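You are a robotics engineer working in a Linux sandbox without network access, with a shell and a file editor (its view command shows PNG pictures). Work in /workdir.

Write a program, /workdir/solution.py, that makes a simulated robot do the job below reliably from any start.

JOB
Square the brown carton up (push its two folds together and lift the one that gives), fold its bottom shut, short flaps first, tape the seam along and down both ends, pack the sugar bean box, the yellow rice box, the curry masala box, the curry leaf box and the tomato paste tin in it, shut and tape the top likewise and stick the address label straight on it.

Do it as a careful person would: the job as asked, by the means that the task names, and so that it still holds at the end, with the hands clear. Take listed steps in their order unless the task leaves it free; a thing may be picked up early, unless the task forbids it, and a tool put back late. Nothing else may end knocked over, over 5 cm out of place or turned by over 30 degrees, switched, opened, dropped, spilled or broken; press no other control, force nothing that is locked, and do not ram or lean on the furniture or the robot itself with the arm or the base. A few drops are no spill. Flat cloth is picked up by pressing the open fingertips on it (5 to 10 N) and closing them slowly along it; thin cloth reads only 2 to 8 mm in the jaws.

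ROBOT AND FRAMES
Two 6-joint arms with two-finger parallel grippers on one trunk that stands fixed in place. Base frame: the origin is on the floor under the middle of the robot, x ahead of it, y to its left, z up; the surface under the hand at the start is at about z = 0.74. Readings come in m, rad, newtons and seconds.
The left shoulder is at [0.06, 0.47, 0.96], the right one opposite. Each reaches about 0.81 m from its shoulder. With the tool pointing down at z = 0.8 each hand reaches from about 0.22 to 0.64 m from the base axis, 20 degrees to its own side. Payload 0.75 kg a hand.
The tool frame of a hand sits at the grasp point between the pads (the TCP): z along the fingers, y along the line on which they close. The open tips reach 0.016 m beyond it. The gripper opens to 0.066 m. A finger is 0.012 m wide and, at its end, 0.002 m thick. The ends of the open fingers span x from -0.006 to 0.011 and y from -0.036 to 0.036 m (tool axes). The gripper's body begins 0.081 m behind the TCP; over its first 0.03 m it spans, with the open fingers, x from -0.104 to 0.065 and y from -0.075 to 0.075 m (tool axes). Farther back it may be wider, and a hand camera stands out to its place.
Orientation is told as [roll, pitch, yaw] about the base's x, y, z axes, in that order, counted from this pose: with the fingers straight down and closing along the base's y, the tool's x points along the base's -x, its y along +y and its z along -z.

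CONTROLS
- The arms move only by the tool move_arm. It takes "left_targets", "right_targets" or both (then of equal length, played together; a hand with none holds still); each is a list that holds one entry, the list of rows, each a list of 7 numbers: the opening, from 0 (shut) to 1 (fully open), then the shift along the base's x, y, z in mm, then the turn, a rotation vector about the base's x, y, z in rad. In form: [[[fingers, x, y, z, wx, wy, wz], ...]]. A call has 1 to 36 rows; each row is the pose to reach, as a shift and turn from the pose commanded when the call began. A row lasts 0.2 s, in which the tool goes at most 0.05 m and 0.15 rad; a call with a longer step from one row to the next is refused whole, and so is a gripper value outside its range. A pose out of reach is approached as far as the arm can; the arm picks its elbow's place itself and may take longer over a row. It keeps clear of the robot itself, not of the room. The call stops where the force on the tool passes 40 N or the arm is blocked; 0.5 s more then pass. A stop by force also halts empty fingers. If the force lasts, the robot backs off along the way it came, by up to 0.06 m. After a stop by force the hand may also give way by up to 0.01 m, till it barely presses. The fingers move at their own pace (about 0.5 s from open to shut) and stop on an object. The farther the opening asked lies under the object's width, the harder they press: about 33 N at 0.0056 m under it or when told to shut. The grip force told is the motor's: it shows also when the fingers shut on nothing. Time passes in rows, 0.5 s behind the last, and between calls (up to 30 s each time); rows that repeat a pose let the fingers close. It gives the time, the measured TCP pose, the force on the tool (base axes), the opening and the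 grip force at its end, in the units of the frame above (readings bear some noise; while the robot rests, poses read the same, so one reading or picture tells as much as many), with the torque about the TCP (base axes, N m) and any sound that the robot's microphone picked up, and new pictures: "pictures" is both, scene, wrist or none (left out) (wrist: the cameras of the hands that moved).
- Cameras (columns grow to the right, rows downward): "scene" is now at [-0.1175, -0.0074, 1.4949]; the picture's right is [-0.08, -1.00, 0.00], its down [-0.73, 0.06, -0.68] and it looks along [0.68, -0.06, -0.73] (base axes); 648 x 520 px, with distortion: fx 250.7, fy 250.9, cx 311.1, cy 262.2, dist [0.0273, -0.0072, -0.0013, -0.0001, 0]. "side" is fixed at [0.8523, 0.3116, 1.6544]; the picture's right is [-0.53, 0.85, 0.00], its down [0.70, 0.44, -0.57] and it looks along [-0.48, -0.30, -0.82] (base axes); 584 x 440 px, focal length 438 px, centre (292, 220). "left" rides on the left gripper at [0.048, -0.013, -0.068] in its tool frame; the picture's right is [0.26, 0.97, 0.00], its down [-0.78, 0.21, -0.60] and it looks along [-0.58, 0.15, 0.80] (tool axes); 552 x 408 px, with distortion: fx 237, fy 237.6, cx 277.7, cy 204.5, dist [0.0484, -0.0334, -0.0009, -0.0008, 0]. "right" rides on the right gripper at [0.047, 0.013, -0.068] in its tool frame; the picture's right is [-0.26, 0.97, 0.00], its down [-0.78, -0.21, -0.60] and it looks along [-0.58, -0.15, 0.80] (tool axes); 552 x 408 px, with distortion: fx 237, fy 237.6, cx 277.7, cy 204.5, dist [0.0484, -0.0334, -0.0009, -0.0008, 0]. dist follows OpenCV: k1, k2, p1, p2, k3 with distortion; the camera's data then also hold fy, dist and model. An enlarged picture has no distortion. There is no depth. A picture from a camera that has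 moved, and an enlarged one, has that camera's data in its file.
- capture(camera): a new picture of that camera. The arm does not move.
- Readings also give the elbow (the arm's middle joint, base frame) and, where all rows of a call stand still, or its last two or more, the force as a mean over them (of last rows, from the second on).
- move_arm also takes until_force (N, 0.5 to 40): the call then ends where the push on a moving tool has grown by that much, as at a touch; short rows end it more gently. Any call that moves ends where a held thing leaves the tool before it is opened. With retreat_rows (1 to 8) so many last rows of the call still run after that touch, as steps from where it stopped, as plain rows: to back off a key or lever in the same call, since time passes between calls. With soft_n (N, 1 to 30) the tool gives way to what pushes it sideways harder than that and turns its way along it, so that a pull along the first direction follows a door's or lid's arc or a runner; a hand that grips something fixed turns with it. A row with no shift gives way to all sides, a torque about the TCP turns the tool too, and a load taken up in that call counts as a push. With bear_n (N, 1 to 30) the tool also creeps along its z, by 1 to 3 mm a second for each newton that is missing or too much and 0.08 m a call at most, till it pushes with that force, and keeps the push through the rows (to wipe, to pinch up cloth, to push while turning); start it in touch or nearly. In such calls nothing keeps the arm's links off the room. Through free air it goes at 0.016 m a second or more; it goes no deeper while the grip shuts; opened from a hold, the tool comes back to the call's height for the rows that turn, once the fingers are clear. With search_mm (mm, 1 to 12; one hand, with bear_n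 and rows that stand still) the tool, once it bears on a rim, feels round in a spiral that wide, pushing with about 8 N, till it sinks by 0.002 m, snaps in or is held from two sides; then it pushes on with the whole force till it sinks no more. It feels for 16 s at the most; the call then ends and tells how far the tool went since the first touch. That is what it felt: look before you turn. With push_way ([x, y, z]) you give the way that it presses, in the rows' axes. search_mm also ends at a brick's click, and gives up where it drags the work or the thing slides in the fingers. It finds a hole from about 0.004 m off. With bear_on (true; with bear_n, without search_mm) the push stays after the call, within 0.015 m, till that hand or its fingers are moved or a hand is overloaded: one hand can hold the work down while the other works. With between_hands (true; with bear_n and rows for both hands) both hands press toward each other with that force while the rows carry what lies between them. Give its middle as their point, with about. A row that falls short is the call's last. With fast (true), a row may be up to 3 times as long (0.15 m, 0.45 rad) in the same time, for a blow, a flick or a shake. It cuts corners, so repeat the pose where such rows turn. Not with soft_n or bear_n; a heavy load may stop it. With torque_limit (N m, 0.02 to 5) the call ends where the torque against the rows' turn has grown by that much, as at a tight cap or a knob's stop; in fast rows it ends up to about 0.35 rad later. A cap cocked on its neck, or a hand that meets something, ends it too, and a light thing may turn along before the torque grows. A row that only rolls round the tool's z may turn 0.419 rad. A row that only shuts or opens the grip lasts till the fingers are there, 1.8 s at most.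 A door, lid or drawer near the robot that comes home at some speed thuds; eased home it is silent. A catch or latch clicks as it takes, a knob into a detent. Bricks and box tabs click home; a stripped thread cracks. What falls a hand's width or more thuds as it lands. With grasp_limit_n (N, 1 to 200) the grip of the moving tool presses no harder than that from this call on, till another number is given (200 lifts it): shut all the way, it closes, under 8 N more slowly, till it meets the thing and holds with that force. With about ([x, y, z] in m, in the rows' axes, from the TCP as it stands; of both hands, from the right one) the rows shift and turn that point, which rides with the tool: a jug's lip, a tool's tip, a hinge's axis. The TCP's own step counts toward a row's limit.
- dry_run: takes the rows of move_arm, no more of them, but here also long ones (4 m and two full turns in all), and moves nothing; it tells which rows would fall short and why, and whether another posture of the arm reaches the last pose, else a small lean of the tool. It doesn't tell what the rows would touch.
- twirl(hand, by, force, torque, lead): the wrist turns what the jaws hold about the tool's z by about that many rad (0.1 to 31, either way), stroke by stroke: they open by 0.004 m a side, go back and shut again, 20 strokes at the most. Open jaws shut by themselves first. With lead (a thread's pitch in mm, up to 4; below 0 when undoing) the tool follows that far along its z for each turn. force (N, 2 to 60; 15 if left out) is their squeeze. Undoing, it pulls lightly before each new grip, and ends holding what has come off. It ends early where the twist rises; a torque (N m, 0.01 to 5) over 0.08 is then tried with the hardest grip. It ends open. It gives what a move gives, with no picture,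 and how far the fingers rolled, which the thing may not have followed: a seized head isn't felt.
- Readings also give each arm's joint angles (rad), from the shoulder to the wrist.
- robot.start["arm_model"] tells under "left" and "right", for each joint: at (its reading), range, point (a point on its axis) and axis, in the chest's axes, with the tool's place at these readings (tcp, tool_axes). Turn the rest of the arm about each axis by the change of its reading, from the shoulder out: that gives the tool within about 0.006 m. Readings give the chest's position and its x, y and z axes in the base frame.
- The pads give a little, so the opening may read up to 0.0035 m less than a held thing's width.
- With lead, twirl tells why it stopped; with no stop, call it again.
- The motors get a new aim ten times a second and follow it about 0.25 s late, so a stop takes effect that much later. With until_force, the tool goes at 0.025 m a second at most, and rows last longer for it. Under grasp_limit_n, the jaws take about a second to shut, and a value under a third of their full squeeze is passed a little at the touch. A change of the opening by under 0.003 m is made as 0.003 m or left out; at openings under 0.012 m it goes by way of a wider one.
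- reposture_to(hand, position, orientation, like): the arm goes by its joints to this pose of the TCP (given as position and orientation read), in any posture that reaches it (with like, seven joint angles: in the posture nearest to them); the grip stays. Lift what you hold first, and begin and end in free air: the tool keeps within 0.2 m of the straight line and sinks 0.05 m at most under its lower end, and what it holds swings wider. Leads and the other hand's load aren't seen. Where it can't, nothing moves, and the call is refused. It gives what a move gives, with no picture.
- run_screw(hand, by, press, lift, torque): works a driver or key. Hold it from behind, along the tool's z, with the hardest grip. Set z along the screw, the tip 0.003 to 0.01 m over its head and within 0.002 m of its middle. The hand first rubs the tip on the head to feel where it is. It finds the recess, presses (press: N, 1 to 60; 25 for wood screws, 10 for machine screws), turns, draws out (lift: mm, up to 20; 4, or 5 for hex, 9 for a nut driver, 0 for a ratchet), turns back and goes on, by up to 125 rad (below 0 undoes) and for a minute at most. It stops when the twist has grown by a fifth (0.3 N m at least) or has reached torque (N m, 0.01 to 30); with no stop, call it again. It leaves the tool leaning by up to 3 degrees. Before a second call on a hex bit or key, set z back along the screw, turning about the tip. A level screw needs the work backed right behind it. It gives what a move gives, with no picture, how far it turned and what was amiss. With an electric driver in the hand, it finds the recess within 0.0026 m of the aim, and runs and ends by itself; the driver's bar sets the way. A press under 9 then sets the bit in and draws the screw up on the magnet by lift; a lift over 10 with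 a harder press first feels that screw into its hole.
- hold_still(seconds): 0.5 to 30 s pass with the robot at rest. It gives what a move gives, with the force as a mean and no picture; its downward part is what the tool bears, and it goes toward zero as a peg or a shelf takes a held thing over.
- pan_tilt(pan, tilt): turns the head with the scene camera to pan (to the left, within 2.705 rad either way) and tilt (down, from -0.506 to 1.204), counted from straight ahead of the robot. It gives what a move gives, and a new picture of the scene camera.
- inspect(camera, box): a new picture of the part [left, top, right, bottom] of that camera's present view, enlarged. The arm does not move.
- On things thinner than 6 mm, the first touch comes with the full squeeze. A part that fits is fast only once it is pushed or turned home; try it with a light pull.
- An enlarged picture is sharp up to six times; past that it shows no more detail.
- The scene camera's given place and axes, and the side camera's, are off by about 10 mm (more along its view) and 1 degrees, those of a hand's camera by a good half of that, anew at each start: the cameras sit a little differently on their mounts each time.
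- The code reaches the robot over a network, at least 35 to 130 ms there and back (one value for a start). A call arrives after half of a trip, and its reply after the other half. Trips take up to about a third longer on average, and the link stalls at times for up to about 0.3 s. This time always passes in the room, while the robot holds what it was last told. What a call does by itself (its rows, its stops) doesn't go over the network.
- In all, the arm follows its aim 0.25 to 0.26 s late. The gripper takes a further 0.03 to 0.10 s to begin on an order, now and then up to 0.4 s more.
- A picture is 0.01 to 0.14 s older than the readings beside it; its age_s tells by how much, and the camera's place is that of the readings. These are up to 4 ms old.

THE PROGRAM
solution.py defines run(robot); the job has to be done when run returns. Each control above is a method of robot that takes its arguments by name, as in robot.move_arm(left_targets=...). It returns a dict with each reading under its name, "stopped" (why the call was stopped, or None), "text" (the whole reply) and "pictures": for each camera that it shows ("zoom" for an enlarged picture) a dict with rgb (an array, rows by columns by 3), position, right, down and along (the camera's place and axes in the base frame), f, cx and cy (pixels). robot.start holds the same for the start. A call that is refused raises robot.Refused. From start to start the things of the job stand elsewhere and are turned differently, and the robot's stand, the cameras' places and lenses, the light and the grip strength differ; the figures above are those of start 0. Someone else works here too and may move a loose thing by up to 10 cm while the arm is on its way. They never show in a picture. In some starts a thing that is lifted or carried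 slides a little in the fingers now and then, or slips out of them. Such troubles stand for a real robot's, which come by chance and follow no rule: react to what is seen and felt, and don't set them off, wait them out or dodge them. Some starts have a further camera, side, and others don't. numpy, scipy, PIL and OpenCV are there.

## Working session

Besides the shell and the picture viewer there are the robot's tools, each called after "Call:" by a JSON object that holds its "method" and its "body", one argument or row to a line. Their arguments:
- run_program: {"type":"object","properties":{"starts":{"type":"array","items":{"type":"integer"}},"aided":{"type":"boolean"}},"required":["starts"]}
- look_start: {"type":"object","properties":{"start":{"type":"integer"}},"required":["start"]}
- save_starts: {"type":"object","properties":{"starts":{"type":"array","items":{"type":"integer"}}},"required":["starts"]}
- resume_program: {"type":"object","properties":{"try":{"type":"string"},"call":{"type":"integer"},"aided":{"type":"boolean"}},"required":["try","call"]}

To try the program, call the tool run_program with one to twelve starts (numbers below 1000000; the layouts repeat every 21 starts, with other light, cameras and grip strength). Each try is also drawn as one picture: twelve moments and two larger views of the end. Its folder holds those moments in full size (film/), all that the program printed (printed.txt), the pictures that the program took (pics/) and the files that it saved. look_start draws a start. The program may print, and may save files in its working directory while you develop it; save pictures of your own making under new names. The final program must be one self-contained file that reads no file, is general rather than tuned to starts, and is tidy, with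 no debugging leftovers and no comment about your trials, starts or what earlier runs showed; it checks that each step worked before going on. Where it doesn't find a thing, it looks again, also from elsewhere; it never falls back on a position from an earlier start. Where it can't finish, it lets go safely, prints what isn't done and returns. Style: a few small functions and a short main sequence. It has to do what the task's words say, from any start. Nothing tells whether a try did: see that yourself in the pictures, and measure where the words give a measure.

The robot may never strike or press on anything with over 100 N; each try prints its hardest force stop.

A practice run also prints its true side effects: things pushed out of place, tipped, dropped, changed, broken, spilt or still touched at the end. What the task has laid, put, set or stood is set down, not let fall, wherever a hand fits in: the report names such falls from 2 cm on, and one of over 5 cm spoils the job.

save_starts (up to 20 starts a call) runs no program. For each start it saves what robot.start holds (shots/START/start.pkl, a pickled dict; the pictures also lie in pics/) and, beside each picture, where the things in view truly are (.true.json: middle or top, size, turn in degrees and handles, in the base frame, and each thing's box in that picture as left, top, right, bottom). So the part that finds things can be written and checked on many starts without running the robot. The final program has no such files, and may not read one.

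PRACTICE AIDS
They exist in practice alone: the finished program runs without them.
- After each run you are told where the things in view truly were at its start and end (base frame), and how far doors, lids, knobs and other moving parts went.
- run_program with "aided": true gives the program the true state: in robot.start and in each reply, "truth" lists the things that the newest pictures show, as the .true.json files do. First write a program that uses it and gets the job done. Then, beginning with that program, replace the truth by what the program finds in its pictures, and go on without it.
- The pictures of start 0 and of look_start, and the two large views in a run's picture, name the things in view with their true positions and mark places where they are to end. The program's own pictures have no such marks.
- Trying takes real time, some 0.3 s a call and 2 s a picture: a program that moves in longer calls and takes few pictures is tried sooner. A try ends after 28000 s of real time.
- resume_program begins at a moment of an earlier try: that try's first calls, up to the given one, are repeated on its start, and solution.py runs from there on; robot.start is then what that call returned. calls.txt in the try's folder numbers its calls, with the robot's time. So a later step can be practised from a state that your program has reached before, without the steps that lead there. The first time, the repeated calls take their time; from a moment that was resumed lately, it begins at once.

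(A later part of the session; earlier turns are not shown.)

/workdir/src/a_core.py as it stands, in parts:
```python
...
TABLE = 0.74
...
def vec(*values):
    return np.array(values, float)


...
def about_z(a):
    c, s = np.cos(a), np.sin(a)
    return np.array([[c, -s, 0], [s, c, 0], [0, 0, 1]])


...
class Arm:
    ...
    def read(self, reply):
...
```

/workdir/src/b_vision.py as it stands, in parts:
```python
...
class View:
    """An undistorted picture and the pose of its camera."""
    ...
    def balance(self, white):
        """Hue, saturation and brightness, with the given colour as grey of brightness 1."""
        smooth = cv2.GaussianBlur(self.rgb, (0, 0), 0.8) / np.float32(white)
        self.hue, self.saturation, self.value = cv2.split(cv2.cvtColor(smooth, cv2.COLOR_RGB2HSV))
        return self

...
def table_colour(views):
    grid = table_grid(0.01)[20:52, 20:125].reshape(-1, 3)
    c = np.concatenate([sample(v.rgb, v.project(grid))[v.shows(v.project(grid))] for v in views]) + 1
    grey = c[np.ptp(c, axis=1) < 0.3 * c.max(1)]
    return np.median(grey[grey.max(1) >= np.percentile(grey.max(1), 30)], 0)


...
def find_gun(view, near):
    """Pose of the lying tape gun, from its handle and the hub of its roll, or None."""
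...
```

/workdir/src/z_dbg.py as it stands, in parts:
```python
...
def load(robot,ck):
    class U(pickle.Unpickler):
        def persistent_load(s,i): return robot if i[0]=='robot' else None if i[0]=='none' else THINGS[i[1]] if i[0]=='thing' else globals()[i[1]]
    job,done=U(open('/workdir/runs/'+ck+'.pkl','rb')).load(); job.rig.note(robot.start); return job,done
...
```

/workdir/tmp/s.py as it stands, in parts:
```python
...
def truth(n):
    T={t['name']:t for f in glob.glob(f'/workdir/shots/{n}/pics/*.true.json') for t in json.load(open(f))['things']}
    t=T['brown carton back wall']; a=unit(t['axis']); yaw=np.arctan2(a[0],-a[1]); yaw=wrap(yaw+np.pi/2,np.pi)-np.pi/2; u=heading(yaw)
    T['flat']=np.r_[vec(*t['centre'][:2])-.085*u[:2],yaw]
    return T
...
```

```bash
cd /workdir && cat src/g_pack.py src/h_label.py; cut -c1-200 runs/070_start4/log.txt | tail -120
```

```text
# ---------------------------------------------------------------- packing

HAND = np.concatenate([lattice((-0.035, 0.035), (-0.075, 0.075), (-0.105, -0.07)),
                       lattice((-0.104, -0.04), (-0.022, 0.022), (-0.13, -0.081)),
                       lattice((0.035, 0.065), (-0.025, 0.025), (-0.1, -0.06)),
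                       lattice((-0.035, 0.035), (-0.035, 0.035), (-0.22, -0.11), step=0.03)])
FEEDER = [block((-0.036, 0.085), (-0.06, 0.06), (0, 0.075)), block((-0.057, 0), (-0.038, 0.038), (0.073, 0.077))]
GUN = [block((-0.066, 0.245), (-0.05, 0.012), (0, 0.055)), block((0.069, 0.179), (0, 0.082), (0, 0.055))]
STAND = block((-0.3, 0.17), (-0.7, 0.7), (0.6, 0.83))
WORKING_PLACE = solid((0.33, 0.25, 0.1), vec(0.354, -0.024, WORKING_YAW))
FLOOR = 0.0075
SLOTS = {SUGAR: (0.058, -0.005, 0, 0), RICE: (-0.012, -0.008, 0, 0.011), MASALA: (0.06, -0.003, 0.042, 0),
         LEAF: (-0.01, 0.026, 0.042, 0.014), TIN: (-0.012, -0.046, 0.042, 0.016)}


def hand_points(opening):
    """Points that fill the hand, in its tool axes."""
    fingers = [block((-0.001 - 0.4 * d, 0.005, 0.011 + 0.2 * d), (opening / 2, opening / 2 + 0.003 + 0.4 * d), (TIP - d,))
               for d in np.arange(0, 0.08, 0.007)]
    return np.concatenate([HAND] + [finger * [1, side, 1] for finger in fingers for side in (1, -1)])


def filling(thing, pose):
    """Points that fill a thing on the table."""
    length, width, height = thing.size
    if thing.round:
        return drum(*pose[:2], width / 2, TABLE + np.linspace(0, height, 4))
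    return on_table([lattice((-length / 2, length / 2), (-width / 2, width / 2), (0, height))], pose)[0]


def clearance(points, solids):
    """Least distance of points from blocks; below zero inside one."""
    edges = solids[:, [4, 2, 1]] - solids[:, :1]
    size = np.linalg.norm(edges, axis=2)
    out = np.abs((points - solids.mean(1)[:, None]) @ (edges / size[..., None]).transpose(0, 2, 1)) - size[:, None] / 2
    return (np.linalg.norm(np.maximum(out, 0), axis=2) + np.minimum(out.max(2), 0)).min()


def free_way(arm, options, solids, opening, first):
    """(room, poses) of a way down to one of the options: (cost, position, axes, held points in the tool's axes)."""
    hand = hand_points(opening)
    slopes = [0 * X] + [s * heading(a) for s in (0.15, 0.4) for a in np.arange(8) * np.pi / 4]

    def room_at(p, R, points):
        return clearance(p + points @ R.T, solids) if arm.margin(joints_for(arm.side, p, R)) > 0.07 else -1

    ranked = sorted(((min(room_at(p, R, hand), 0.01), cost, p, R, held) for cost, p, R, held in options), key=lambda o: o[1] - o[0])
    best = (-0.02, -1, None)
    for room, cost, p, R, held in ranked[:20]:
        start, points = p - first * R[:, 2], np.r_[hand, held]
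        inward = np.cross(Z, vec(0.06, -0.47 * arm.side, 0) - p)
        for lean, slope in itertools.product((0, 12, 24), slopes):
            way, least = [], room
            for t in np.linspace(0, 1, 13)[1:]:
                if least - cost > best[0] + 0.0005:
                    way.append((start + t * (0.975 - start[2]) * (Z + slope), rot(inward, lean * t) @ R))
                    least = min(least, room_at(*way[-1], points))
            if least - cost > best[0] + 0.0005:
                best = (least - cost, least, [way[-1], (start, R), (p, R)])
    return best[1:]


def leaning(yaw, tilt, roll):
    """Tool axes closing across a heading, leant by tilt towards the heading and rolled about it."""
    a = heading(yaw)
    return rot(a, roll) @ tool(-Z - np.tan(np.radians(tilt)) * a, np.cross(a, Z))


def plan_grasp(rig, thing, pose, solids):
    """(room, way down, arm) for the better hand."""
    options, points = [], filling(thing, pose)
    for yaw, tilt, roll, off in itertools.product(pose[2] + np.radians(range(0, 360, 30 if thing.round else 180)), (10, 2, 18, 26),
                                                  range(-24, 25, 6), (0,) if thing.round else (0, 0.012, -0.012)):
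        level = max(0.45 * thing.size[2], 0.004 + 0.036 * np.sin(np.radians(abs(roll))))
        p, R = by_tip(vec(*pose[:2], TABLE + level) + off * heading(yaw), leaning(yaw, tilt, roll))
        options.append((0.0001 * abs(tilt - 10) + 0.00001 * roll ** 2 + 0.2 * abs(off), p, R, (points - p) @ R))
    return max(((*free_way(arm, options, solids, JAWS, 0.55 * thing.size[2] + 0.011), arm) for arm in rig.arms), key=lambda plan: plan[0])


def plan_drop(arm, thing, held, slot, box, solids):
    """(room, way down) to set a held thing crosswise on a point in the carton."""
    options = []
    for way, tilt, roll, off in itertools.product((1, -1), (-4, 3, 10, 17), range(-20, 21, 4), (0, 0.005, -0.005, 0.01, -0.01)):
        R = leaning(box.pose[2] + way * np.pi / 2, tilt, roll)
        points = held @ R.T
        p = slot + off * box.w - vec(*points.mean(0)[:2], points[:, 2].min())
        options.append((0.3 * (np.ptp(points[:, 2]) - thing.size[2]) + 0.3 * abs(off), p, R, held))
    return free_way(arm, options, solids, min(thing.size[1] + 0.01, JAWS), 0)


class Bench:
    """What lies on the table besides the carton, and the moves that carry the goods."""

    def __init__(self, rig, eyes, gun):
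        self.rig, self.eyes, self.gun = rig, eyes, gun
        self.goods, self.label = {}, vec(0.58, 0.28, 0)
        self.seek_label()
        for thing in GOODS:
            self.seek(thing)

    def seek_label(self):
        self.label = self.eyes.seek(LABEL.name, find_label, 0.25, [vec(*self.label[:2], TABLE + FEEDER_TOP)], PLACES)

    def seek(self, thing):
        last = [vec(*self.goods[thing][:2], TABLE)] if thing in self.goods else []
        self.goods[thing] = self.eyes.seek(thing.name, lambda view, at: thing.find(view, at, 0.2), 0.2, last, PLACES)
        return self.goods[thing]

    def solids(self, parts, without):
        return np.array([*parts, STAND, *on_table(FEEDER, self.label), *on_table(GUN, self.gun.pose),
                         *(solid(thing.size, pose) for thing, pose in self.goods.items() if thing is not without)])

    def pick(self, thing, parts):
        """Take a thing off the table; gives the arm, the way it took, and the thing's points in the tool's axes."""
        rig, pose = self.rig, self.seek(thing)
        room, way, arm = plan_grasp(rig, thing, pose, self.solids(parts, thing))
        log(thing.name, pose, arm.name, round(room, 4))  #D
        if room < 0.001:
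            raise Failed(f'there is no room to grip the {thing.name}')
        rig.go(arm, grip=1.0, grasp_limit_n=200)
        rig.sweep(arm, joints_for(arm.side, *way[0]))
        rig.go(arm, *way[1], speed=0.1, free=True)
        view = self.eyes.hand(arm)
        seen = thing.track(view, pose)
        rig.keep(view, 'hand', pose=pose, name=thing.name); log('  seen', seen, round(thing.dbg, 2)); rig.thing(thing.name)  #D
        if seen is None or moved(pose, seen, 0.06) > 0.012:
            rig.go(arm, *way[0])
            raise Failed(f'the {thing.name} was not where it had been seen')
        spin = about_z(seen[2] - pose[2])
        way = [(vec(*seen[:2], 0) + spin @ (p - vec(*pose[:2], 0)), spin @ R) for p, R in way]
        rig.go(arm, *way[1], speed=0.05)
        rig.settle(arm)
        rig.go(arm, *way[2], speed=0.05)
        rig.show('down', arm)  #D
        if arm.lag(-Z) < 0.007:
            rig.go(arm, grip=0, hold=5, grasp_limit_n=12)
        held = (filling(thing, seen) - arm.p) @ arm.R
        if not arm.holds(thing.size[1]):
            rig.move({arm: [(None, None, 1.0)] * 3 + way[1::-1]}, grasp_limit_n=200)
            raise Failed(f'the {thing.name} was not gripped')
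        rig.move({arm: way[1::-1]}, speed=0.1)
        dbg_held(rig, arm, thing, held)  #D
        return arm, way, held

    def lay(self, arm, thing, way, slide=0 * X):
        """Set the held thing down by a way, after sliding it along just above its place."""
        rig, (p, R) = self.rig, way[-1]
        rig.sweep(arm, joints_for(arm.side, *way[0]))
        dbg_held(rig, arm, thing)  #D
        if not arm.holds(thing.size[1]):
            raise Failed(f'the {thing.name} slipped')
        rig.go(arm, p + 0.007 * Z, R, speed=0.08, free=True)
        rig.settle(arm)
        rig.move({arm: [(p + slide + 0.005 * Z,), (p + slide - 0.001 * Z,)]}, speed=0.03)
        rig.show('set', arm); dbg_held(rig, arm, thing)  #D
        if not arm.holds(thing.size[1]):
            raise Failed(f'the {thing.name} slipped')
        rig.go(arm, grip=min((thing.size[1] + 0.009) / JAWS, 1), hold=3, grasp_limit_n=200)
        rig.move({arm: [(p + slide + 0.03 * Z,), way[0]]}, speed=0.08)
        rig.park(arm)

    def set_aside(self, thing, parts):
        """Move a thing from the working place to free room on the table."""
        arm, way, held = self.pick(thing, parts)
        pose, (p, R), solids = self.goods[thing], way[-1], self.solids([*parts, WORKING_PLACE], thing)
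        points = p + np.r_[hand_points(JAWS), held] @ R.T
        shifts = [vec(x - pose[0], -arm.side * y - pose[1], 0) for x in np.arange(0.32, 0.6, 0.02) for y in np.arange(0.2, 0.48, 0.02)]
        shift = max((d for d in shifts if all(arm.margin(joints_for(arm.side, p + d + up * Z, R)) > 0.1 for up in (0, 0.2))),
                    key=lambda d: min(clearance(points + d, solids), 0.03) - 0.02 * norm(d), default=0 * X)
        self.lay(arm, thing, [(p + shift + 0.2 * Z, R), (p + shift, R)])
        self.goods[thing] = pose + shift


def take_stock(job):
    """Measure the robot against the carton, find the things and clear the working place."""
    rig, eyes = job.rig, job.eyes
    rig.park()
    calibrate(rig, eyes)
    job.gun = Gun(rig, eyes)
    bench = job.bench = Bench(rig, eyes, job.gun)
    for thing in GOODS:
        if clearance(filling(thing, bench.goods[thing]), WORKING_PLACE[None]) < 0:
            rig.retry(lambda: bench.set_aside(thing, flat(locate_flat(eyes)[0])), tries=4)


def put_in(job, thing):
    bench, (along, across, up, slide) = job.bench, SLOTS[thing]
    job.see(opened, (-35, -35))
    box, parts = Box(job.carton, FLOOR), opened(job.carton)
    arm, way_back, held = bench.pick(thing, parts)
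    room, way = plan_drop(arm, thing, held, box.at(along, across, up), box, np.array(parts))
    log('drop', round(room, 4))  #D
    if room < -0.003:
        bench.lay(arm, thing, way_back)
        raise Failed(f'there is no room to put the {thing.name} in')
    bench.lay(arm, thing, way, slide * box.m)
    del bench.goods[thing]


def pack(job):
    for thing in GOODS:
        job.rig.retry(lambda: put_in(job, thing), tries=5)
    dbg_packed(job)  #D


# ---------------------------------------------------------------- the label

THIRD = 0.038
LID = 0.0025
LABEL_ACROSS = 0.041


class Label(Held):
    """The address label, pinched by its free end. Its axes start there: along it, to its left, and up."""

    def __init__(self, arm, skew, flip, slope):
        self.arm, self.slope = arm, slope
        self.axes = tool(heading(np.radians(skew)), flip * Z).T
        self.origin = vec(0.005, 0, TIP) - self.axes @ vec(0.015 - 0.00005 * abs(skew), -0.0003 * skew, 0)
        self.pitch = rot(np.cross(Z, heading(np.radians(skew))), 13)

    def taking(self, pose):
        """The way of the hand to the label on its feeder, and the pose to which it lifts it."""
        axes = about_z(pose[2])
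        p, R = self.tool_pose(vec(*pose[:2], TABLE + FEEDER_TOP + 0.006) - 1.5 * THIRD * axes[:, 0], axes @ self.pitch)
        back = 0.03 * unit(R[:, 2] * [1, 1, 0])
        return [(p - back + 0.14 * Z, R), (p - back, R), (p, R), (p + 0.14 * Z, R)]

    def laying(self, box, hang, up=0.0):
        """The tool pose while the label's other end rests on the carton and its loose part slopes by so many degrees."""
        axes = rot(box.w, self.slope) @ np.column_stack([-box.m, box.w, Z])
        fold = box.at(-1.5 * THIRD, LABEL_ACROSS, LID + 0.001 + up) + 2 * THIRD * rot(box.w, hang) @ box.m
        return self.tool_pose(fold - THIRD * axes[:, 0], axes)

    def measure(self, view):
        """See how the label hangs in the fingers; gives how much of its outline was found."""
        arm = self.arm

        def held(x):
            return self.origin + self.axes @ vec(x[0], x[1], 0), self.axes @ about_z(x[2])

        def shape(x):
            origin, axes = held(x)
            at, axes, parts = arm.p + arm.R @ origin, arm.R @ axes, []
            for bend in x[3:]:
                axes = axes @ about_y(bend)
                parts.append(at + block((0, THIRD), (-0.038, 0.038), (0,)) @ axes.T)
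                at = at + THIRD * axes[:, 0]
            return parts

        x, support = fit([view], [LABEL.mask(view, arm.p)], shape, vec(0, 0, 0, 0, 0.22, 0.06),
                         vec(0.005, 0.008, 0.15, 0.05, 0.1, 0.05), (0.025, 0.012, 0.006, 0.004))
        draw(view, 'lab', shape(x)); log('label', (x[:2] * 1000).round(1), np.degrees(x[2:]).round(1), round(support, 2))  #D
        self.origin, self.axes = held(x)
        return support


def plan_label(arm, pose, box):
    """The pinch that has the most room, both at the feeder and on the carton."""
    solids = np.array([STAND, block((0, 1), (-1, 1), (0.6, TABLE)), *on_table(FEEDER[:1], pose), solid((0.247, 0.177, 0.105), box.pose)])

    def merit(skew, flip, slope):
        label = Label(arm, skew, flip, slope)
        ways = label.taking(pose), [label.laying(box, hang) for hang in (45, 0)]
        room = [clearance(p + hand_points(opening) @ R.T, solids) for way, opening in zip(ways, (0.026, 0)) for p, R in way]
        margin = min(arm.posture(way)[1] for way in ways)
        DBG[skew, flip, slope] = (np.round(room, 3), round(margin, 2))  #D
        return min(*room[:4], 0.008) + min(*room[4:], 0.008) + 0.2 * min(margin, 0.12) - 0.00003 * (abs(skew) + slope)

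    best = max(itertools.product(range(30, -91, -15), (1, -1), (30, 38, 46)), key=lambda choice: merit(*choice))
    log(best, DBG[best])  #D
    return Label(arm, *best)


def pressing(box, along, across, up):
    return by_tip(box.at(along, LABEL_ACROSS + across, LID + up), facing(0.27 * box.w - Z, box.m, -box.w))


def pat(rig, box, along):
    """Press one half of the label down with both fingertips of the right hand, and stay on it."""
    way = [pressing(box, along, across, up) for across in (0.025, -0.025, 0) for up in (0.014, -0.005, -0.005, 0.014)]
    rig.move({rig.right: way[:-1]}, speed=0.04)
    rig.show('pat', rig.right); rig.snap(); rig.thing('label')  #D


def fetch_label(job, box):
    """Take the label off its feeder and hold it over its place, with the right hand looking on."""
    rig, (left, right) = job.rig, job.rig.arms
    job.bench.seek_label()
    label = plan_label(left, job.bench.label, box)
    way = label.taking(job.bench.label)
    rig.reach(left, way, 0.4, height=0.95)
    rig.go(left, *way[1], speed=0.1, free=True)
    rig.go(left, *way[2], speed=0.04, free=True)
    rig.settle(left)
    rig.go(left, grip=0, hold=4)
    rig.show('shut', left)  #D
    rig.go(left, *way[3], speed=0.06)
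    rig.sweep(left, left.posture([label.laying(box, 45, 0.08), label.laying(box, 0)])[0])
    rig.go(left, *label.laying(box, 45, 0.03), speed=0.08, free=True)
    rig.settle(left)
    rig.reach(right, [pressing(box, -0.03, -0.05, 0.14), pressing(box, -0.024, 0.025, 0)], 0.62, height=1.0)
    if label.measure(job.eyes.hand(right)) < 0.5:
        raise Failed('the label is not in the fingers')
    rig.thing('label')  #D
    return label


def stick_label(job):
    """Lay the label beside the seam and along it, and pat it down."""
    rig, (left, right) = job.rig, job.rig.arms
    job.see(closing, (90, 90))
    box = Box(job.carton, RIMS[closing])
    label = rig.retry(lambda: fetch_label(job, box))
    rig.go(left, *label.laying(box, 45, 0.012), speed=0.04, free=True)
    rig.settle(left)
    rig.move({left: [label.laying(box, hang) for hang in (45, 35, 25, 15, 7, 0)]}, speed=0.03)
    rig.show('laid', left); rig.snap(); rig.thing('label')  #D
    rig.go(right, *pressing(box, -0.024, 0.025, 0.025), speed=0.1, free=True)
    pat(rig, box, -0.024)
    rig.go(left, grip=0.2, hold=2)
    back = -0.04 * unit(left.aim_R[:, 2] * [1, 1, 0])
    rig.shift(left, back, speed=0.02)
    rig.shift(left, 0.1 * Z + back / 2, speed=0.08)
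    rig.park(left)
    rig.shift(right, 0.025 * Z, speed=0.04)
    pat(rig, box, 0.024)
    rig.shift(right, 0.1 * Z, speed=0.08)
    rig.park(right)
    job.see(closing, (90, 90))
    box = Box(job.carton, RIMS[closing])
    place = box.at(0, LABEL_ACROSS, LID)
    pose = LABEL.find(job.eyes.scene(place, 0.2), place, 0.05, place[2] - TABLE)
    dbg_label(job, box, pose)  #D
    if pose is None or abs(wrap(pose[2] - box.pose[2], np.pi)) > np.radians(10):
        raise Failed('the label does not lie straight on the carton')
-0.0011 0.0021 [0.0016, 0.0008] [ 0.5 -0.5  2.4] [ 3.6 -1.5 -1.2]
-0.0002 0.0047 [-0.0011, 0.0004] [-0.1 -0.8 11.4] [-0.3 -3.6  0.8]
0.0023 0.0087 [-0.0011, 0.0001] [-2.7  5.6  3. ] [ 1.9 -6.8  3.6]
0.0051 0.0143 [-0.001, -0.0001] [-6.2 13.   7.8] [  4.  -12.    4.4]
0.0076 0.0189 [-0.0009, -0.0003] [-7.9 16.1 10.2] [  8.1 -14.9   5.5]
[92] 22: 0.0066 l p[0.274 0.102 0.756] dp[-3  6 -2] dR[1.  0.6 0.2] f[-3  5  4] w0.0 q[1.  0.5 2.  0.2 0.3 2.8]
[92] 22: 0.0066 r p[ 0.42  -0.297  0.82 ] dp[  9 -12   5] dR[-0.7 -1.2 -1.1] f[  3 -11  -1] w0.0 q[0.3 0.4 1.9 0.3 0.9 1.3]
[93]  fbf=0 kbf=0 kw=158 lbf=0 ltf=0 lw=22 rbf=-0 ([0.339, -0.017, 0.742], -71.0, 0)
[94] 87 l p[0.29  0.061 0.766] dp[-2  8 -8] dR[1.2 0.5 0.1] f[ 0  3 -2] w0.0 q[1.  0.5 2.  1.3 0.1 1.7]
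[94] 87 r p[ 0.387 -0.203  0.926] dp[ 6  1 11] dR[ 0.9 -1.3 -0.6] f[-3 -5 12] w0.0 q[0.6 0.2 1.8 0.3 1.1 1.6]
[95]  fbf=0 kbf=0 ktf=0 kw=89 lbf=0 ltf=0 lw=91 rbf=-0 ([0.359, -0.06, 0.75], -70.0, 4)
[98] 135 r p[ 0.342 -0.087  0.879] dp[ 4  2 11] dR[ 1.2 -0.8 -0.6] f[-4 -8 10] w0.0 q[0.8 0.4 1.6 0.3 1.  1.9]
[99]  fbf=0 ftf=0 kbf=-1 ktf=0 kw=45 rbf=-0 rtf=-0 rw=135 ([0.362, -0.064, 0.742], -73.0, 0)
see tube [ 0.3626 -0.0566] [-73.4  93. ] 0.93 
[104]  kbf=-1 kw=87 ltf=-0 rbf=-0 rtf=-0 rw=93 ([0.362, -0.063, 0.742], -73.0, 0)
checkpoint 104 squaring the carton up 132 cpu 6
see tube [ 0.3625 -0.0566] [-73.5  92.9] 0.93 
[105]  kbf=-1 kw=87 ltf=-0 rbf=-0 rtf=-0 rw=93 ([0.362, -0.063, 0.742], -73.0, 0)
pitch 33 0.17 0.24
[117] pinch l p[0.22  0.026 0.867] dp[ 2 -2  4] dR[-0.5 -0.2  0.3] f[ 0 -3  0] w0.0026 q[ 1.6  0.7  1.4 -0.9  1.5  2.2]
[117] pinch r p[ 0.287 -0.208  0.859] dp[ 0 -2 -4] dR[-1.1 -0.2  0.6] f[-1  0  4] w0.0026 q[ 1.3  0.2  2.6 -1.9  0.8  2.7]
[118] stood l p[0.328 0.098 0.997] dp[0 1 7] dR[-0.1 -0.3 -0.2] f[ 4 -1  4] w0.0026 q[0.8 0.6 0.9 0.4 2.  0.9]
[118] stood r p[ 0.327 -0.147  0.993] dp[-1  0  3] dR[0.1 0.1 0.1] f[ 4  3 10] w0.0026 q[0.7 0.5 1.2 0.4 1.9 0.8]
checkpoint 125 standing it up 170 cpu 6
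see upturned [ 0.3555 -0.0511] [158.4   1.2   0.7] 0.85 
[126]  fbf=0 ftf=1 kbf=-1 lbf=0 rbf=1 rw=91 ([0.324, -0.134, 0.876], -22.0, 90)
[134] held fbf=-2 kw=93 lbf=153 ltf=-0 lw=87 rbf=153 rtf=0 rw=87 ([0.32, -0.126, 0.876], -22.0, 90)
[134]  l p[ 0.266 -0.012  0.899] dp[6 1 2] dR[-0.  -0.6  0.2] f[  8 -11   2] w0.0 q[ 1.2  0.6  1.2 -0.1  1.2 -2.3]
[134]  r p[ 0.442 -0.082  0.894] dp[-4  5 -3] dR[0.1 0.3 0.5] f[-8 -4  1] w0.0 q[ 0.9  0.7  1.1 -0.2  1.3  1.3]
see upturned [ 0.3574 -0.0483] [158.7 103.3  -1.1] 0.87 
[139]  fbf=-1 ftf=-0 kbf=-1 lbf=101 rbf=102 rw=88 ([0.319, -0.128, 0.876], -22.0, 90)
checkpoint 139 folding the short bottom flaps 200 cpu 7
see upturned [ 0.3571 -0.0482] [158.7 102.6  -0.9] 0.87 
[140]  fbf=-1 ftf=-0 kbf=-1 lbf=101 rbf=102 rw=88 ([0.319, -0.128, 0.876], -22.0, 90)
[146] held fbf=87 ftf=1 kbf=84 kw=92 lbf=93 lw=88 rbf=94 rw=88 ([0.318, -0.128, 0.876], -22.0, 90)
[146]  l p[ 0.371 -0.009  0.949] dp[-2 -4  8] dR[-1.2  0.1 -0. ] f[ 2 -5  8] w0.0 q[0.8 0.6 1.2 0.7 1.1 1.7]
[146]  r p[ 0.343 -0.086  0.946] dp[3 5 5] dR[ 1.  -0.7 -0.3] f[2 4 8] w0.0 q[0.8 0.1 2.  0.5 0.4 2.4]
see upturned [ 0.3569 -0.0477] [158.9  95.7  51.9] 0.89 
[151]  fbf=52 ftf=1 kbf=51 kw=92 lbf=93 rbf=94 ([0.318, -0.127, 0.876], -22.0, 90)
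[155] hold l p[ 0.277 -0.021  0.945] dp[-1 -4 17] dR[-1.6 -0.9 -0.4] f[-4 -1 24] w0.065 q[ 1.2  0.5  1.3 -0.2  1.2 -2.2]
[160]  text: ["right hand : row 2 (row 2: the arm would meet the robot's body; short by 0.005 m and 0.0 rad)"]
[161]  text: ["right hand : row 1 (row 1: the arm would meet the robot's body; short by 0.018 m and 0.017 rad)"]
[162]  text: ["right hand : row 1 (row 1: the arm would meet the robot's body; short by 0.032 m and 0.017 rad)"]
gun at hand [ 0.2929 -0.4537  0.0594] [ 0.293  -0.4538  0.0597] 0.98
[163] gun [[0.375, -0.433, 0.769], 3.0, 0]
[164]  text: ["right hand : row 1 (row 1: the arm would meet the robot's body; short by 0.031 m and 0.017 rad)"]
[165]  text: ["right hand : row 1 (row 1: the arm would meet the robot's body; short by 0.031 m and 0.017 rad)"]
[166]  text: ["right hand : row 1 (row 1: the arm would meet the robot's body; short by 0.032 m and 0.017 rad)"]
[167]  text: ["right hand : row 1 (row 1: the arm would meet the robot's body; short by 0.031 m and 0.017 rad)"]
[168]  text: ["right hand : row 1 (row 1: the arm would meet the robot's body; short by 0.03 m and 0.017 rad)"]
[169]  text: ["right hand : row 1 (row 1: the arm would meet the robot's body; short by 0.03 m and 0.017 rad)"]
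[170]  text: ["right hand : row 1 (row 1: the arm would meet the robot's body; short by 0.031 m and 0.017 rad)"]
[171]  text: ["right hand : row 1 (row 1: the arm would meet the robot's body; short by 0.03 m and 0.017 rad)"]
[172]  text: ["right hand : row 1 (row 1: the arm would meet the robot's body; short by 0.031 m and 0.017 rad)"]
[173]  text: ["right hand : row 1 (row 1: the arm would meet the robot's body; short by 0.03 m and 0.017 rad)"]
[173] pinch r p[ 0.344 -0.45   0.793] dp[11  2 30] dR[-0.  -0.2  0.2] f[ 5 -2  5] w0.0218 q[ 0.1  0.3  2.8 -3.   0.7 -0.1]
gun [-0.7 -0.   0.6] [-0.   1.3 -0. ] 0.04
gun [-0.9 -0.4 -2.4] [-0.1 -3.   0. ] 0.12
[184]  STOP stopped in row 4 (right hand): the force on the tool passed its limit at 47 N (the readings are from after the stop); the commande
[184] TROUBLE stopped in row 4 (right hand): the force on the tool passed its limit at 47 N (the readings are from after the tape_shut:1387 leave_seam:1373
[184]  l p[0.333 0.419 1.047] dp[ 3 -1 -3] dR[ 0.4  0.4 -0.3] f[0 0 1] w0.0657 q[ 0.2 -0.3  1.9 -0.   1.5  0.2]
[184]  r p[ 0.512 -0.146  1.072] dp[0 0 0] dR[0. 0. 0.] f[-6 -3 -7] w0.0218 q[ 0.5  0.4  1.1  0.4  1.2 -0.8]
[185]  fbf=52 kbf=53 kw=92 lbf=92 rbf=94 rtf=-0 rw=88 ([0.311, -0.117, 0.876], -22.0, 90)
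[186]  text: ['heard: thud']
see upturned [ 0.3248 -0.0237] [156.   95.6  54.1] 0.81 
[188]  fbf=52 ftf=1 kbf=53 kw=91 lbf=92 rbf=94 rtf=1 ([0.285, -0.102, 0.876], -25.0, 90)
[196] held fbf=88 ftf=1 kbf=90 ktf=1 kw=91 lbf=92 lw=89 rbf=94 ([0.285, -0.103, 0.876], -25.0, 90)
[196]  l p[0.343 0.013 0.942] dp[ 0 -6  1] dR[-0.9  0.5 -0.4] f[ 0 -4  8] w0.0 q[0.8 0.5 1.4 0.7 1.1 1.6]
[196]  r p[ 0.307 -0.063  0.946] dp[1 3 4] dR[ 0.8 -0.6 -0.4] f[2 4 7] w0.0 q[1.  0.1 2.  0.3 0.4 2.8]
see upturned [ 0.3258 -0.0232] [156.   95.5  54.2] 0.82 
[201]  fbf=53 ftf=0 kbf=54 kw=91 lbf=92 lw=89 rbf=94 ([0.285, -0.101, 0.876], -25.0, 90)
[205] hold l p[0.248 0.009 0.945] dp[-1 -2 17] dR[-1.7 -0.9 -0.5] f[-5  0 27] w0.065 q[ 1.3  0.4  1.5 -0.3  1.1 -2.2]
[218]  STOP stopped in row 16 (left hand): the force on the tool passed its limit at 46 N (the readings are from after the stop); the commande
[218] TROUBLE stopped in row 16 (left hand): the force on the tool passed its limit at 46 N (the readings are from after the take:1272 seek:1244 seek:843 from_above:834 sweep:358
[218]  l p[0.407 0.256 0.957] dp[0 0 0] dR[0. 0. 0.] f[-7  3  3] w0.0657 q[ 0.6  0.2  1.7 -0.2  1.2 -1.9]
[218]  r p[ 0.33  -0.42   1.052] dp[0 0 2] dR[ 0.1 -0.6 -0.2] f[0 0 0] w0.0 q[ 0.2 -0.3  1.9  0.   1.5  0.2]
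[219]  fbf=88 kbf=82 ktf=13 kw=88 lbf=92 ltf=-2 lw=92 rbf=94 ([0.426, 0.119, 0.899], -33.0, 100)
[233]  text: ["left hand : row 19 (row 19: the arm would meet the robot's body; short by 0.007 m and 0.087 rad)"]
[234]  text: ["left hand : row 1 (row 1: the arm would meet the robot's body; short by 0.006 m and 0.07 rad)"]
[235]  text: ["left hand : row 1 (row 1: the arm would meet the robot's body; short by 0.009 m and 0.105 rad)"]
[236]  text: ["left hand : row 1 (row 1: the arm would meet the robot's body; short by 0.01 m and 0.14 rad)"]
[237]  text: ["left hand : row 1 (row 1: the arm would meet the robot's body; short by 0.009 m and 0.122 rad)"]
[238]  text: ["left hand : row 1 (row 1: the arm would meet the robot's body; short by 0.01 m and 0.14 rad)"]
[239]  text: ["left hand : row 1 (row 1: the arm would meet the robot's body; short by 0.01 m and 0.122 rad)"]
[240]  text: ["left hand : row 1 (row 1: the arm would meet the robot's body; short by 0.012 m and 0.14 rad)"]
[241]  text: ["left hand : row 1 (row 1: the arm would meet the robot's body; short by 0.01 m and 0.122 rad)"]
[242]  text: ["left hand : row 1 (row 1: the arm would meet the robot's body; short by 0.01 m and 0.14 rad)"]
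[243]  text: ["left hand : row 1 (row 1: the arm would meet the robot's body; short by 0.009 m and 0.122 rad)"]
[244]  text: ["left hand : row 1 (row 1: the arm would meet the robot's body; short by 0.01 m and 0.14 rad)"]
[245]  text: ["left hand : row 1 (row 1: the arm would meet the robot's body; short by 0.01 m and 0.122 rad)"]
[246]  text: ["left hand : row 1 (row 1: the arm would meet the robot's body; short by 0.01 m and 0.14 rad)"]
[247]  text: ["left hand : row 1 (row 1: the arm would meet the robot's body; short by 0.01 m and 0.14 rad)"]
[248]  text: ["left hand : row 1 (row 1: the arm would meet the robot's body; short by 0.01 m and 0.14 rad)"]
[248] TROUBLE the left arm did not reach its posture take:1272 seek:1244 seek:843 from_above:834 sweep:360
[248]  l p[0.031 0.524 0.953] dp[-44  59 -34] dR[ 27.1  -1.8 -55.8] f[-2  2 -2] w0.0657 q[-2.  -0.2  2.5 -0.   1.8 -0.7]
[248]  r p[ 0.33  -0.42   1.052] dp[0 0 2] dR[ 0.  -0.3 -0.3] f[-2  0  0] w0.0 q[ 0.2 -0.3  1.9 -0.   1.5  0.2]
[249]  lbf=93 ltf=1 lw=88 ([0.397, 0.235, 0.953], -55.0, 150)
[262]  text: ["left hand : row 1 (row 1: the arm would meet the robot's body; short by 0.011 m and 0.14 rad)"]
[262] TROUBLE the left arm did not reach its posture take:1272 seek:1244 seek:843 from_above:834 sweep:360
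[262]  l p[0.031 0.523 0.953] dp[-44  59 -34] dR[ 27.1  -1.8 -55.8] f[ 0  2 -2] w0.0657 q[-2.  -0.2  2.5 -0.   1.8 -0.7]
[262]  r p[ 0.329 -0.42   1.051] dp[-1  0  1] dR[-0.1 -0.5 -0.2] f[-4  0 -2] w0.0 q[ 0.2 -0.3  1.9 -0.   1.5  0.2]
[263]  lbf=93 ltf=1 lw=88 ([0.397, 0.235, 0.953], -55.0, 150)
[263] TROUBLE the left arm did not reach its posture tape_shut:1382
[263]  l p[0.031 0.523 0.953] dp[-44  59 -34] dR[ 27.1  -1.8 -55.8] f[ 0  2 -2] w0.0657 q[-2.  -0.2  2.5 -0.   1.8 -0.7]
[263]  r p[ 0.329 -0.42   1.051] dp[-1  0  1] dR[-0.1 -0.5 -0.2] f[-4  0 -2] w0.0 q[ 0.2 -0.3  1.9 -0.   1.5  0.2]
[264]  lbf=93 ltf=1 lw=88 ([0.397, 0.235, 0.953], -55.0, 150)
[265]  text: ["left hand : row 1 (row 1: the arm would meet the robot's body; short by 0.01 m and 0.14 rad)"]
[266]  text: ["left hand : row 1 (row 1: the arm would meet the robot's body; short by 0.009 m and 0.14 rad)"]
[267]  text: ["left hand : row 1 (row 1: the arm would meet the robot's body; short by 0.011 m and 0.14 rad)"]
[268]  text: ["left hand : row 1 (row 1: the arm would meet the robot's body; short by 0.009 m and 0.14 rad)"]
[269]  text: ["left hand : row 1 (row 1: the arm would meet the robot's body; short by 0.009 m and 0.14 rad)"]
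[270]  text: ["left hand : row 1 (row 1: the arm would meet the robot's body; short by 0.009 m and 0.14 rad)"]
[271]  text: ["left hand : row 1 (row 1: the arm would meet the robot's body; short by 0.008 m and 0.14 rad)"]
see upturned [ 0.2705 -0.0793] [136.3  95.   55. ] 0.66 (-0.4, -0.07, -0.07)
see upturned [ 0.2558 -0.0932] [133.1  95.   55. ] 0.66 (-0.4, -0.07, -0.07)
[276] TROUBLE the carton in the expected shape was not found tape_shut:1380 fold_long:1176 see:954 seek:846
[276]  l p[0.333 0.419 1.048] dp[ 3 -1 -2] dR[ 0.2  0.4 -0. ] f[ 4 -1  1] w0.0657 q[ 0.2 -0.3  1.9 -0.   1.5  0.2]
[276]  r p[ 0.33  -0.42   1.052] dp[0 0 2] dR[-0.1 -0.3 -0.3] f[-2  0 -1] w0.0 q[ 0.2 -0.3  1.9 -0.   1.5  0.2]
[277]  fbf=53 ftf=-1 kbf=48 ktf=6 kw=92 lbf=93 ltf=1 lw=88 ([0.397, 0.235, 0.953], -55.0, 150)
FAILED shutting and taping the bottom the carton in the expected shape was not found
```

```bash
cd /workdir && grep -h -A12 "gun at hand" runs/070_start[1256]/log.txt | grep -v "^  " | cut -c1-170 | grep -E "gun at hand|short by|pinch r" | head -50; cat > tmp/a.py <<'E'
exec(open('/workdir/tmp/s.py').read())
for n in range(21):
    try: T=truth(n)
    except Exception as e: print(n,'none'); continue
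    g=[t for k,t in T.items() if 'gun' in k][0]
    yaw=np.radians(g['yaw']); c=vec(*g['centre']); h=c-about_z(yaw)@vec(0.083,0.016,0)
    print(n,g['centre'],g['yaw'],h[:2].round(3))
E
python3 tmp/a.py
```

```text
gun at hand [ 0.3833 -0.313   0.1601] [ 0.3831 -0.3125  0.1557] 1.0
[162] pinch r p[ 0.425 -0.305  0.762] dp[ 2  1 -1] dR[ 0.1 -0.4 -0.2] f[-3 -2  4] w0.0218 q[ 0.6  0.5  2.4 -2.6  0.6 -0.2]
gun at hand [ 0.383  -0.3106  0.1272] [ 0.3828 -0.3101  0.1218] 1.0
[437] pinch r p[ 0.424 -0.305  0.762] dp[ 1  1 -1] dR[ 0.1 -0.3  0.3] f[-2 -1  4] w0.0218 q[ 0.6  0.5  2.4 -2.5  0.6 -0.2]
gun at hand [ 0.3001 -0.4772 -0.1385] [ 0.3026 -0.4767 -0.1445] 0.98
[161]  text: ["right hand : row 1 (row 1: the arm would meet the robot's body; short by 0.01 m and 0.0 rad)"]
[164] pinch r p[ 0.339 -0.483  0.763] dp[-1  0  0] dR[ 0.2 -0.2 -0.2] f[ 3  0 -2] w0.0216 q[ 0.   0.5  2.8 -3.   0.9  0. ]
gun at hand [ 0.3207 -0.477  -0.1483] [ 0.3207 -0.4767 -0.1522] 0.98
[421] pinch r p[ 0.36  -0.483  0.761] dp[ 0  0 -2] dR[-0.1  0.3 -0.1] f[-3 -1  6] w0.0218 q[ 0.1  0.4  2.8 -3.   0.8  0. ]
gun at hand [ 0.3193 -0.4779 -0.1694] [ 0.3193 -0.4775 -0.1741] 0.95
[495] pinch r p[ 0.361 -0.483  0.763] dp[2 2 0] dR[-0.2 -0.2  0.4] f[-2  0  7] w0.0218 q[ 0.1  0.4  2.8 -2.9  0.8  0. ]
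gun at hand [ 0.3198 -0.4777 -0.1653] [ 0.3199 -0.4773 -0.1694] 0.97
[568] pinch r p[ 0.361 -0.484  0.763] dp[1 0 0] dR[ 0.2 -0.1 -0.1] f[-5  0  5] w0.0218 q[ 0.1  0.4  2.8 -2.9  0.8  0. ]
gun at hand [ 0.3583 -0.4452  0.4656] [ 0.3583 -0.4451  0.465 ] 0.9
[163] pinch r p[ 0.398 -0.428  0.764] dp[ 4 -2  1] dR[-0.5 -0.3 -0.1] f[-2  0  0] w0.0228 q[-0.1  0.4  2.6 -0.8 -0.7 -2.9]
gun at hand [ 0.3573 -0.4426  0.4476] [ 0.3574 -0.4425  0.4468] 0.94
[407] pinch r p[ 0.395 -0.424  0.762] dp[ 2  1 -1] dR[-0.1 -0.4  0.5] f[-4  0  4] w0.0224 q[-0.1  0.5  2.6 -0.8 -0.7 -2.9]
gun at hand [ 0.3561 -0.4423  0.4402] [ 0.356  -0.442   0.4372] 0.95
[483] pinch r p[ 0.397 -0.426  0.766] dp[ 5 -2  3] dR[-0.2 -1.  -0.1] f[-1  0  0] w0.0231 q[-0.1  0.4  2.6 -0.7 -0.7 -2.9]
gun at hand [ 0.4339 -0.5109  0.6142] [ 0.4334 -0.5103  0.6083] 0.91
[163] pinch r p[ 0.468 -0.488  0.763] dp[2 0 0] dR[ 0.1 -0.2  0.4] f[-3  1  4] w0.0218 q[-0.3  0.5  2.2 -1.3 -0.6 -2.6]
gun at hand [ 0.4336 -0.5083  0.5944] [ 0.4336 -0.5082  0.5935] 0.89
[405] pinch r p[ 0.468 -0.486  0.763] dp[1 0 0] dR[ 0.1 -0.1 -0. ] f[-5  2  4] w0.0218 q[-0.3  0.5  2.3 -1.3 -0.6 -2.6]
gun at hand [ 0.4348 -0.507   0.5871] [ 0.4344 -0.5067  0.5833] 0.89
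[479] pinch r p[ 0.469 -0.484  0.763] dp[1 0 0] dR[ 0.2 -0.3  0.1] f[-4  0  4] w0.0218 q[-0.3  0.5  2.3 -1.3 -0.6 -2.7]
gun at hand [ 0.4297 -0.5103  0.5709] [ 0.4295 -0.5101  0.5695] 0.9
[552] pinch r p[ 0.465 -0.489  0.763] dp[2 0 0] dR[ 0.2 -0.5 -0.2] f[-3 -1  5] w0.0218 q[-0.3  0.5  2.3 -1.2 -0.6 -2.7]Traceback (most recent call last):
  File "/workdir/tmp/a.py", line 5, in <module>
    g=[t for k,t in T.items() if 'gun' in k][0]
      ~~~~~~~~~~~~~~~~~~~~~~~~~~~~~~~~~~~~~~^^^
IndexError: list index out of range
```

```bash
cd /workdir && ls shots; cat > tmp/a.py <<'E'
exec(open('/workdir/tmp/s.py').read())
for n in range(21):
    try: T=truth(n)
    except Exception as e: print(n,'none'); continue
    g=[t for k,t in T.items() if 'gun' in k or 'tape' in k or 'dispens' in k]
    if not g: print(n,list(T)); continue
    g=g[0]
    yaw=np.radians(g['yaw']); c=vec(*g['centre']); h=c-about_z(yaw)@vec(0.083,0.016,0)
    print(n,g['name'],g['centre'],g['yaw'],h[:2].round(3))
E
python3 tmp/a.py | cut -c1-300
```

```text
0
1
10
11
12
13
14
15
16
17
18
19
2
3
4
5
6
7
8
9
0 ['brown carton', 'sugar bean box', 'brown carton inside', 'yellow rice box', 'curry masala box', 'curry leaf box', 'tomato paste tin', 'address label', 'brown carton left wall', 'brown carton front bottom flap', 'brown carton left bottom flap', 'brown carton back wall', 'brown carton left top flap
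1 ['brown carton', 'sugar bean box', 'brown carton inside', 'yellow rice box', 'curry masala box', 'curry leaf box', 'tomato paste tin', 'address label', 'brown carton back bottom flap', 'brown carton right bottom flap', 'brown carton left bottom flap', 'brown carton left wall', 'brown carton back w
2 ['brown carton', 'sugar bean box', 'brown carton inside', 'yellow rice box', 'curry masala box', 'curry leaf box', 'tomato paste tin', 'address label', 'brown carton left wall', 'brown carton front bottom flap', 'brown carton left bottom flap', 'brown carton back wall', 'brown carton front top fla
3 ['brown carton', 'sugar bean box', 'brown carton inside', 'yellow rice box', 'curry masala box', 'curry leaf box', 'tomato paste tin', 'address label', 'brown carton front top flap', 'brown carton left wall', 'brown carton left top flap', 'brown carton back wall', 'brown carton back top flap', 'br
4 ['sugar bean box', 'brown carton inside', 'yellow rice box', 'curry masala box', 'curry leaf box', 'tomato paste tin', 'address label', 'label feeder', 'brown carton left bottom flap', 'brown carton front bottom flap', 'brown carton left wall', 'brown carton back bottom flap', 'brown carton back w
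5 ['brown carton', 'sugar bean box', 'brown carton inside', 'yellow rice box', 'curry masala box', 'curry leaf box', 'tomato paste tin', 'address label', 'brown carton back bottom flap', 'brown carton front bottom flap', 'brown carton left bottom flap', 'brown carton back wall', 'brown carton left w
6 ['brown carton', 'sugar bean box', 'brown carton inside', 'yellow rice box', 'curry masala box', 'curry leaf box', 'tomato paste tin', 'address label', 'brown carton front bottom flap', 'brown carton back wall', 'brown carton back bottom flap', 'brown carton left bottom flap', 'brown carton left w
7 ['brown carton', 'sugar bean box', 'brown carton inside', 'yellow rice box', 'curry masala box', 'curry leaf box', 'tomato paste tin', 'address label', 'brown carton left wall', 'brown carton front bottom flap', 'brown carton left bottom flap', 'brown carton left top flap', 'brown carton front top
8 ['brown carton', 'sugar bean box', 'brown carton inside', 'yellow rice box', 'curry masala box', 'curry leaf box', 'tomato paste tin', 'address label', 'brown carton front bottom flap', 'brown carton back bottom flap', 'brown carton left bottom flap', 'brown carton back wall', 'brown carton left w
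9 red tape gun [0.425, -0.352, 0.769] 12.0 [ 0.347 -0.385]
10 ['brown carton', 'sugar bean box', 'brown carton inside', 'yellow rice box', 'curry masala box', 'curry leaf box', 'tomato paste tin', 'address label', 'brown carton back wall', 'brown carton back bottom flap', 'brown carton front bottom flap', 'brown carton left wall', 'brown carton left bottom 
11 ['brown carton', 'sugar bean box', 'brown carton inside', 'yellow rice box', 'curry masala box', 'curry leaf box', 'tomato paste tin', 'address label', 'brown carton back wall', 'brown carton back bottom flap', 'brown carton right bottom flap', 'brown carton back top flap', 'brown carton right to
12 ['brown carton', 'sugar bean box', 'brown carton inside', 'yellow rice box', 'curry masala box', 'curry leaf box', 'tomato paste tin', 'address label', 'brown carton left bottom flap', 'brown carton front bottom flap', 'brown carton left wall', 'brown carton back bottom flap', 'brown carton back 
13 ['brown carton', 'sugar bean box', 'brown carton inside', 'yellow rice box', 'curry masala box', 'curry leaf box', 'tomato paste tin', 'address label', 'brown carton back wall', 'brown carton back bottom flap', 'brown carton back top flap', 'brown carton front bottom flap', 'brown carton left wal
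14 ['brown carton', 'sugar bean box', 'brown carton inside', 'yellow rice box', 'curry masala box', 'curry leaf box', 'tomato paste tin', 'address label', 'brown carton back bottom flap', 'brown carton right bottom flap', 'brown carton back wall', 'label feeder', 'brown carton right wall', 'brown ca
15 ['brown carton', 'sugar bean box', 'brown carton inside', 'yellow rice box', 'curry masala box', 'curry leaf box', 'tomato paste tin', 'address label', 'brown carton left bottom flap', 'brown carton front bottom flap', 'brown carton back bottom flap', 'brown carton left wall', 'brown carton back 
16 ['brown carton', 'sugar bean box', 'brown carton inside', 'yellow rice box', 'curry masala box', 'curry leaf box', 'tomato paste tin', 'address label', 'brown carton back bottom flap', 'brown carton front bottom flap', 'brown carton left bottom flap', 'brown carton back wall', 'brown carton left 
17 ['brown carton', 'sugar bean box', 'brown carton inside', 'yellow rice box', 'curry masala box', 'curry leaf box', 'tomato paste tin', 'address label', 'brown carton front bottom flap', 'brown carton left bottom flap', 'brown carton back bottom flap', 'brown carton left wall', 'brown carton back 
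18 ['brown carton', 'sugar bean box', 'brown carton inside', 'yellow rice box', 'curry masala box', 'curry leaf box', 'tomato paste tin', 'address label', 'brown carton front bottom flap', 'brown carton left bottom flap', 'brown carton back bottom flap', 'brown carton right bottom flap', 'brown cart
19 ['brown carton', 'sugar bean box', 'brown carton inside', 'yellow rice box', 'curry masala box', 'curry leaf box', 'tomato paste tin', 'address label', 'brown carton back bottom flap', 'brown carton back wall', 'brown carton front bottom flap', 'brown carton right bottom flap', 'brown carton left
20 none
```

```bash
cd /workdir && ls shots/4/pics; cat > tmp/a.py <<'E'
exec(open('/workdir/tmp/s.py').read())
ims=[];nm=[]
for n in range(20):
    st=pickle.load(open(f'/workdir/shots/{n}/start.pkl','rb'))
    out=[]
    for cam in ('scene','side'):
        if cam not in st['pictures']: continue
        v=View(st['pictures'][cam]); v.balance(table_colour([v]))
        try: p=find_gun(v,vec(0.42,-0.36,TABLE))
        except Exception as e: p=None
        out.append(None if p is None else np.r_[p[:2],np.degrees(p[2])].round(3))
    print(n,out)
E
python3 tmp/a.py | cut -c1-300; grep -h "gun at hand" runs/06*/log.txt runs/05*/log.txt| cut -c1-60 | sort | uniq | head -30
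```

```text
000_left.json
000_left.png
000_left.true.json
000_right.json
000_right.png
000_right.true.json
000_scene.json
000_scene.png
000_scene.true.json
000_side.json
000_side.png
000_side.true.json
0 [array([ 0.386, -0.431, 19.317]), array([ 0.363, -0.449, 19.422])]
1 [array([ 0.351, -0.292, 10.226]), None]
2 [array([ 0.271, -0.509, -8.93 ]), array([ 0.288, -0.477, -8.197])]
3 [array([ 0.396, -0.35 , 11.679]), array([ 0.403, -0.366, 12.259])]
4 [array([ 0.296, -0.437, 10.041]), None]
5 [array([ 0.353, -0.464, 25.873]), array([ 0.351, -0.457, 26.656])]
6 [array([ 0.426, -0.531, 34.62 ]), array([ 0.432, -0.515, 35.551])]
7 [array([ 0.376, -0.377, 13.576]), None]
8 [array([ 0.336, -0.353,  8.396]), None]
9 [array([ 0.322, -0.387, 13.316]), array([ 0.334, -0.399, 13.026])]
10 [array([ 0.377, -0.393, 20.344]), None]
11 [array([ 0.317, -0.365, 10.81 ]), array([ 0.336, -0.365, 10.012])]
12 [array([ 0.389, -0.464, 21.744]), None]
13 [array([ 0.416, -0.459, 26.148]), array([ 0.424, -0.461, 27.651])]
14 [array([ 0.434, -0.334, 17.098]), array([ 0.427, -0.354, 17.778])]
15 [array([ 0.507, -0.438, 12.344]), None]
16 [array([ 0.311, -0.351,  7.236]), None]
17 [array([ 0.383, -0.315, 17.086]), array([ 0.394, -0.312, 15.366])]
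18 [array([ 0.417, -0.324, 22.97 ]), array([ 0.423, -0.348, 21.994])]
19 [None, array([ 0.437, -0.448, 35.824])]
```

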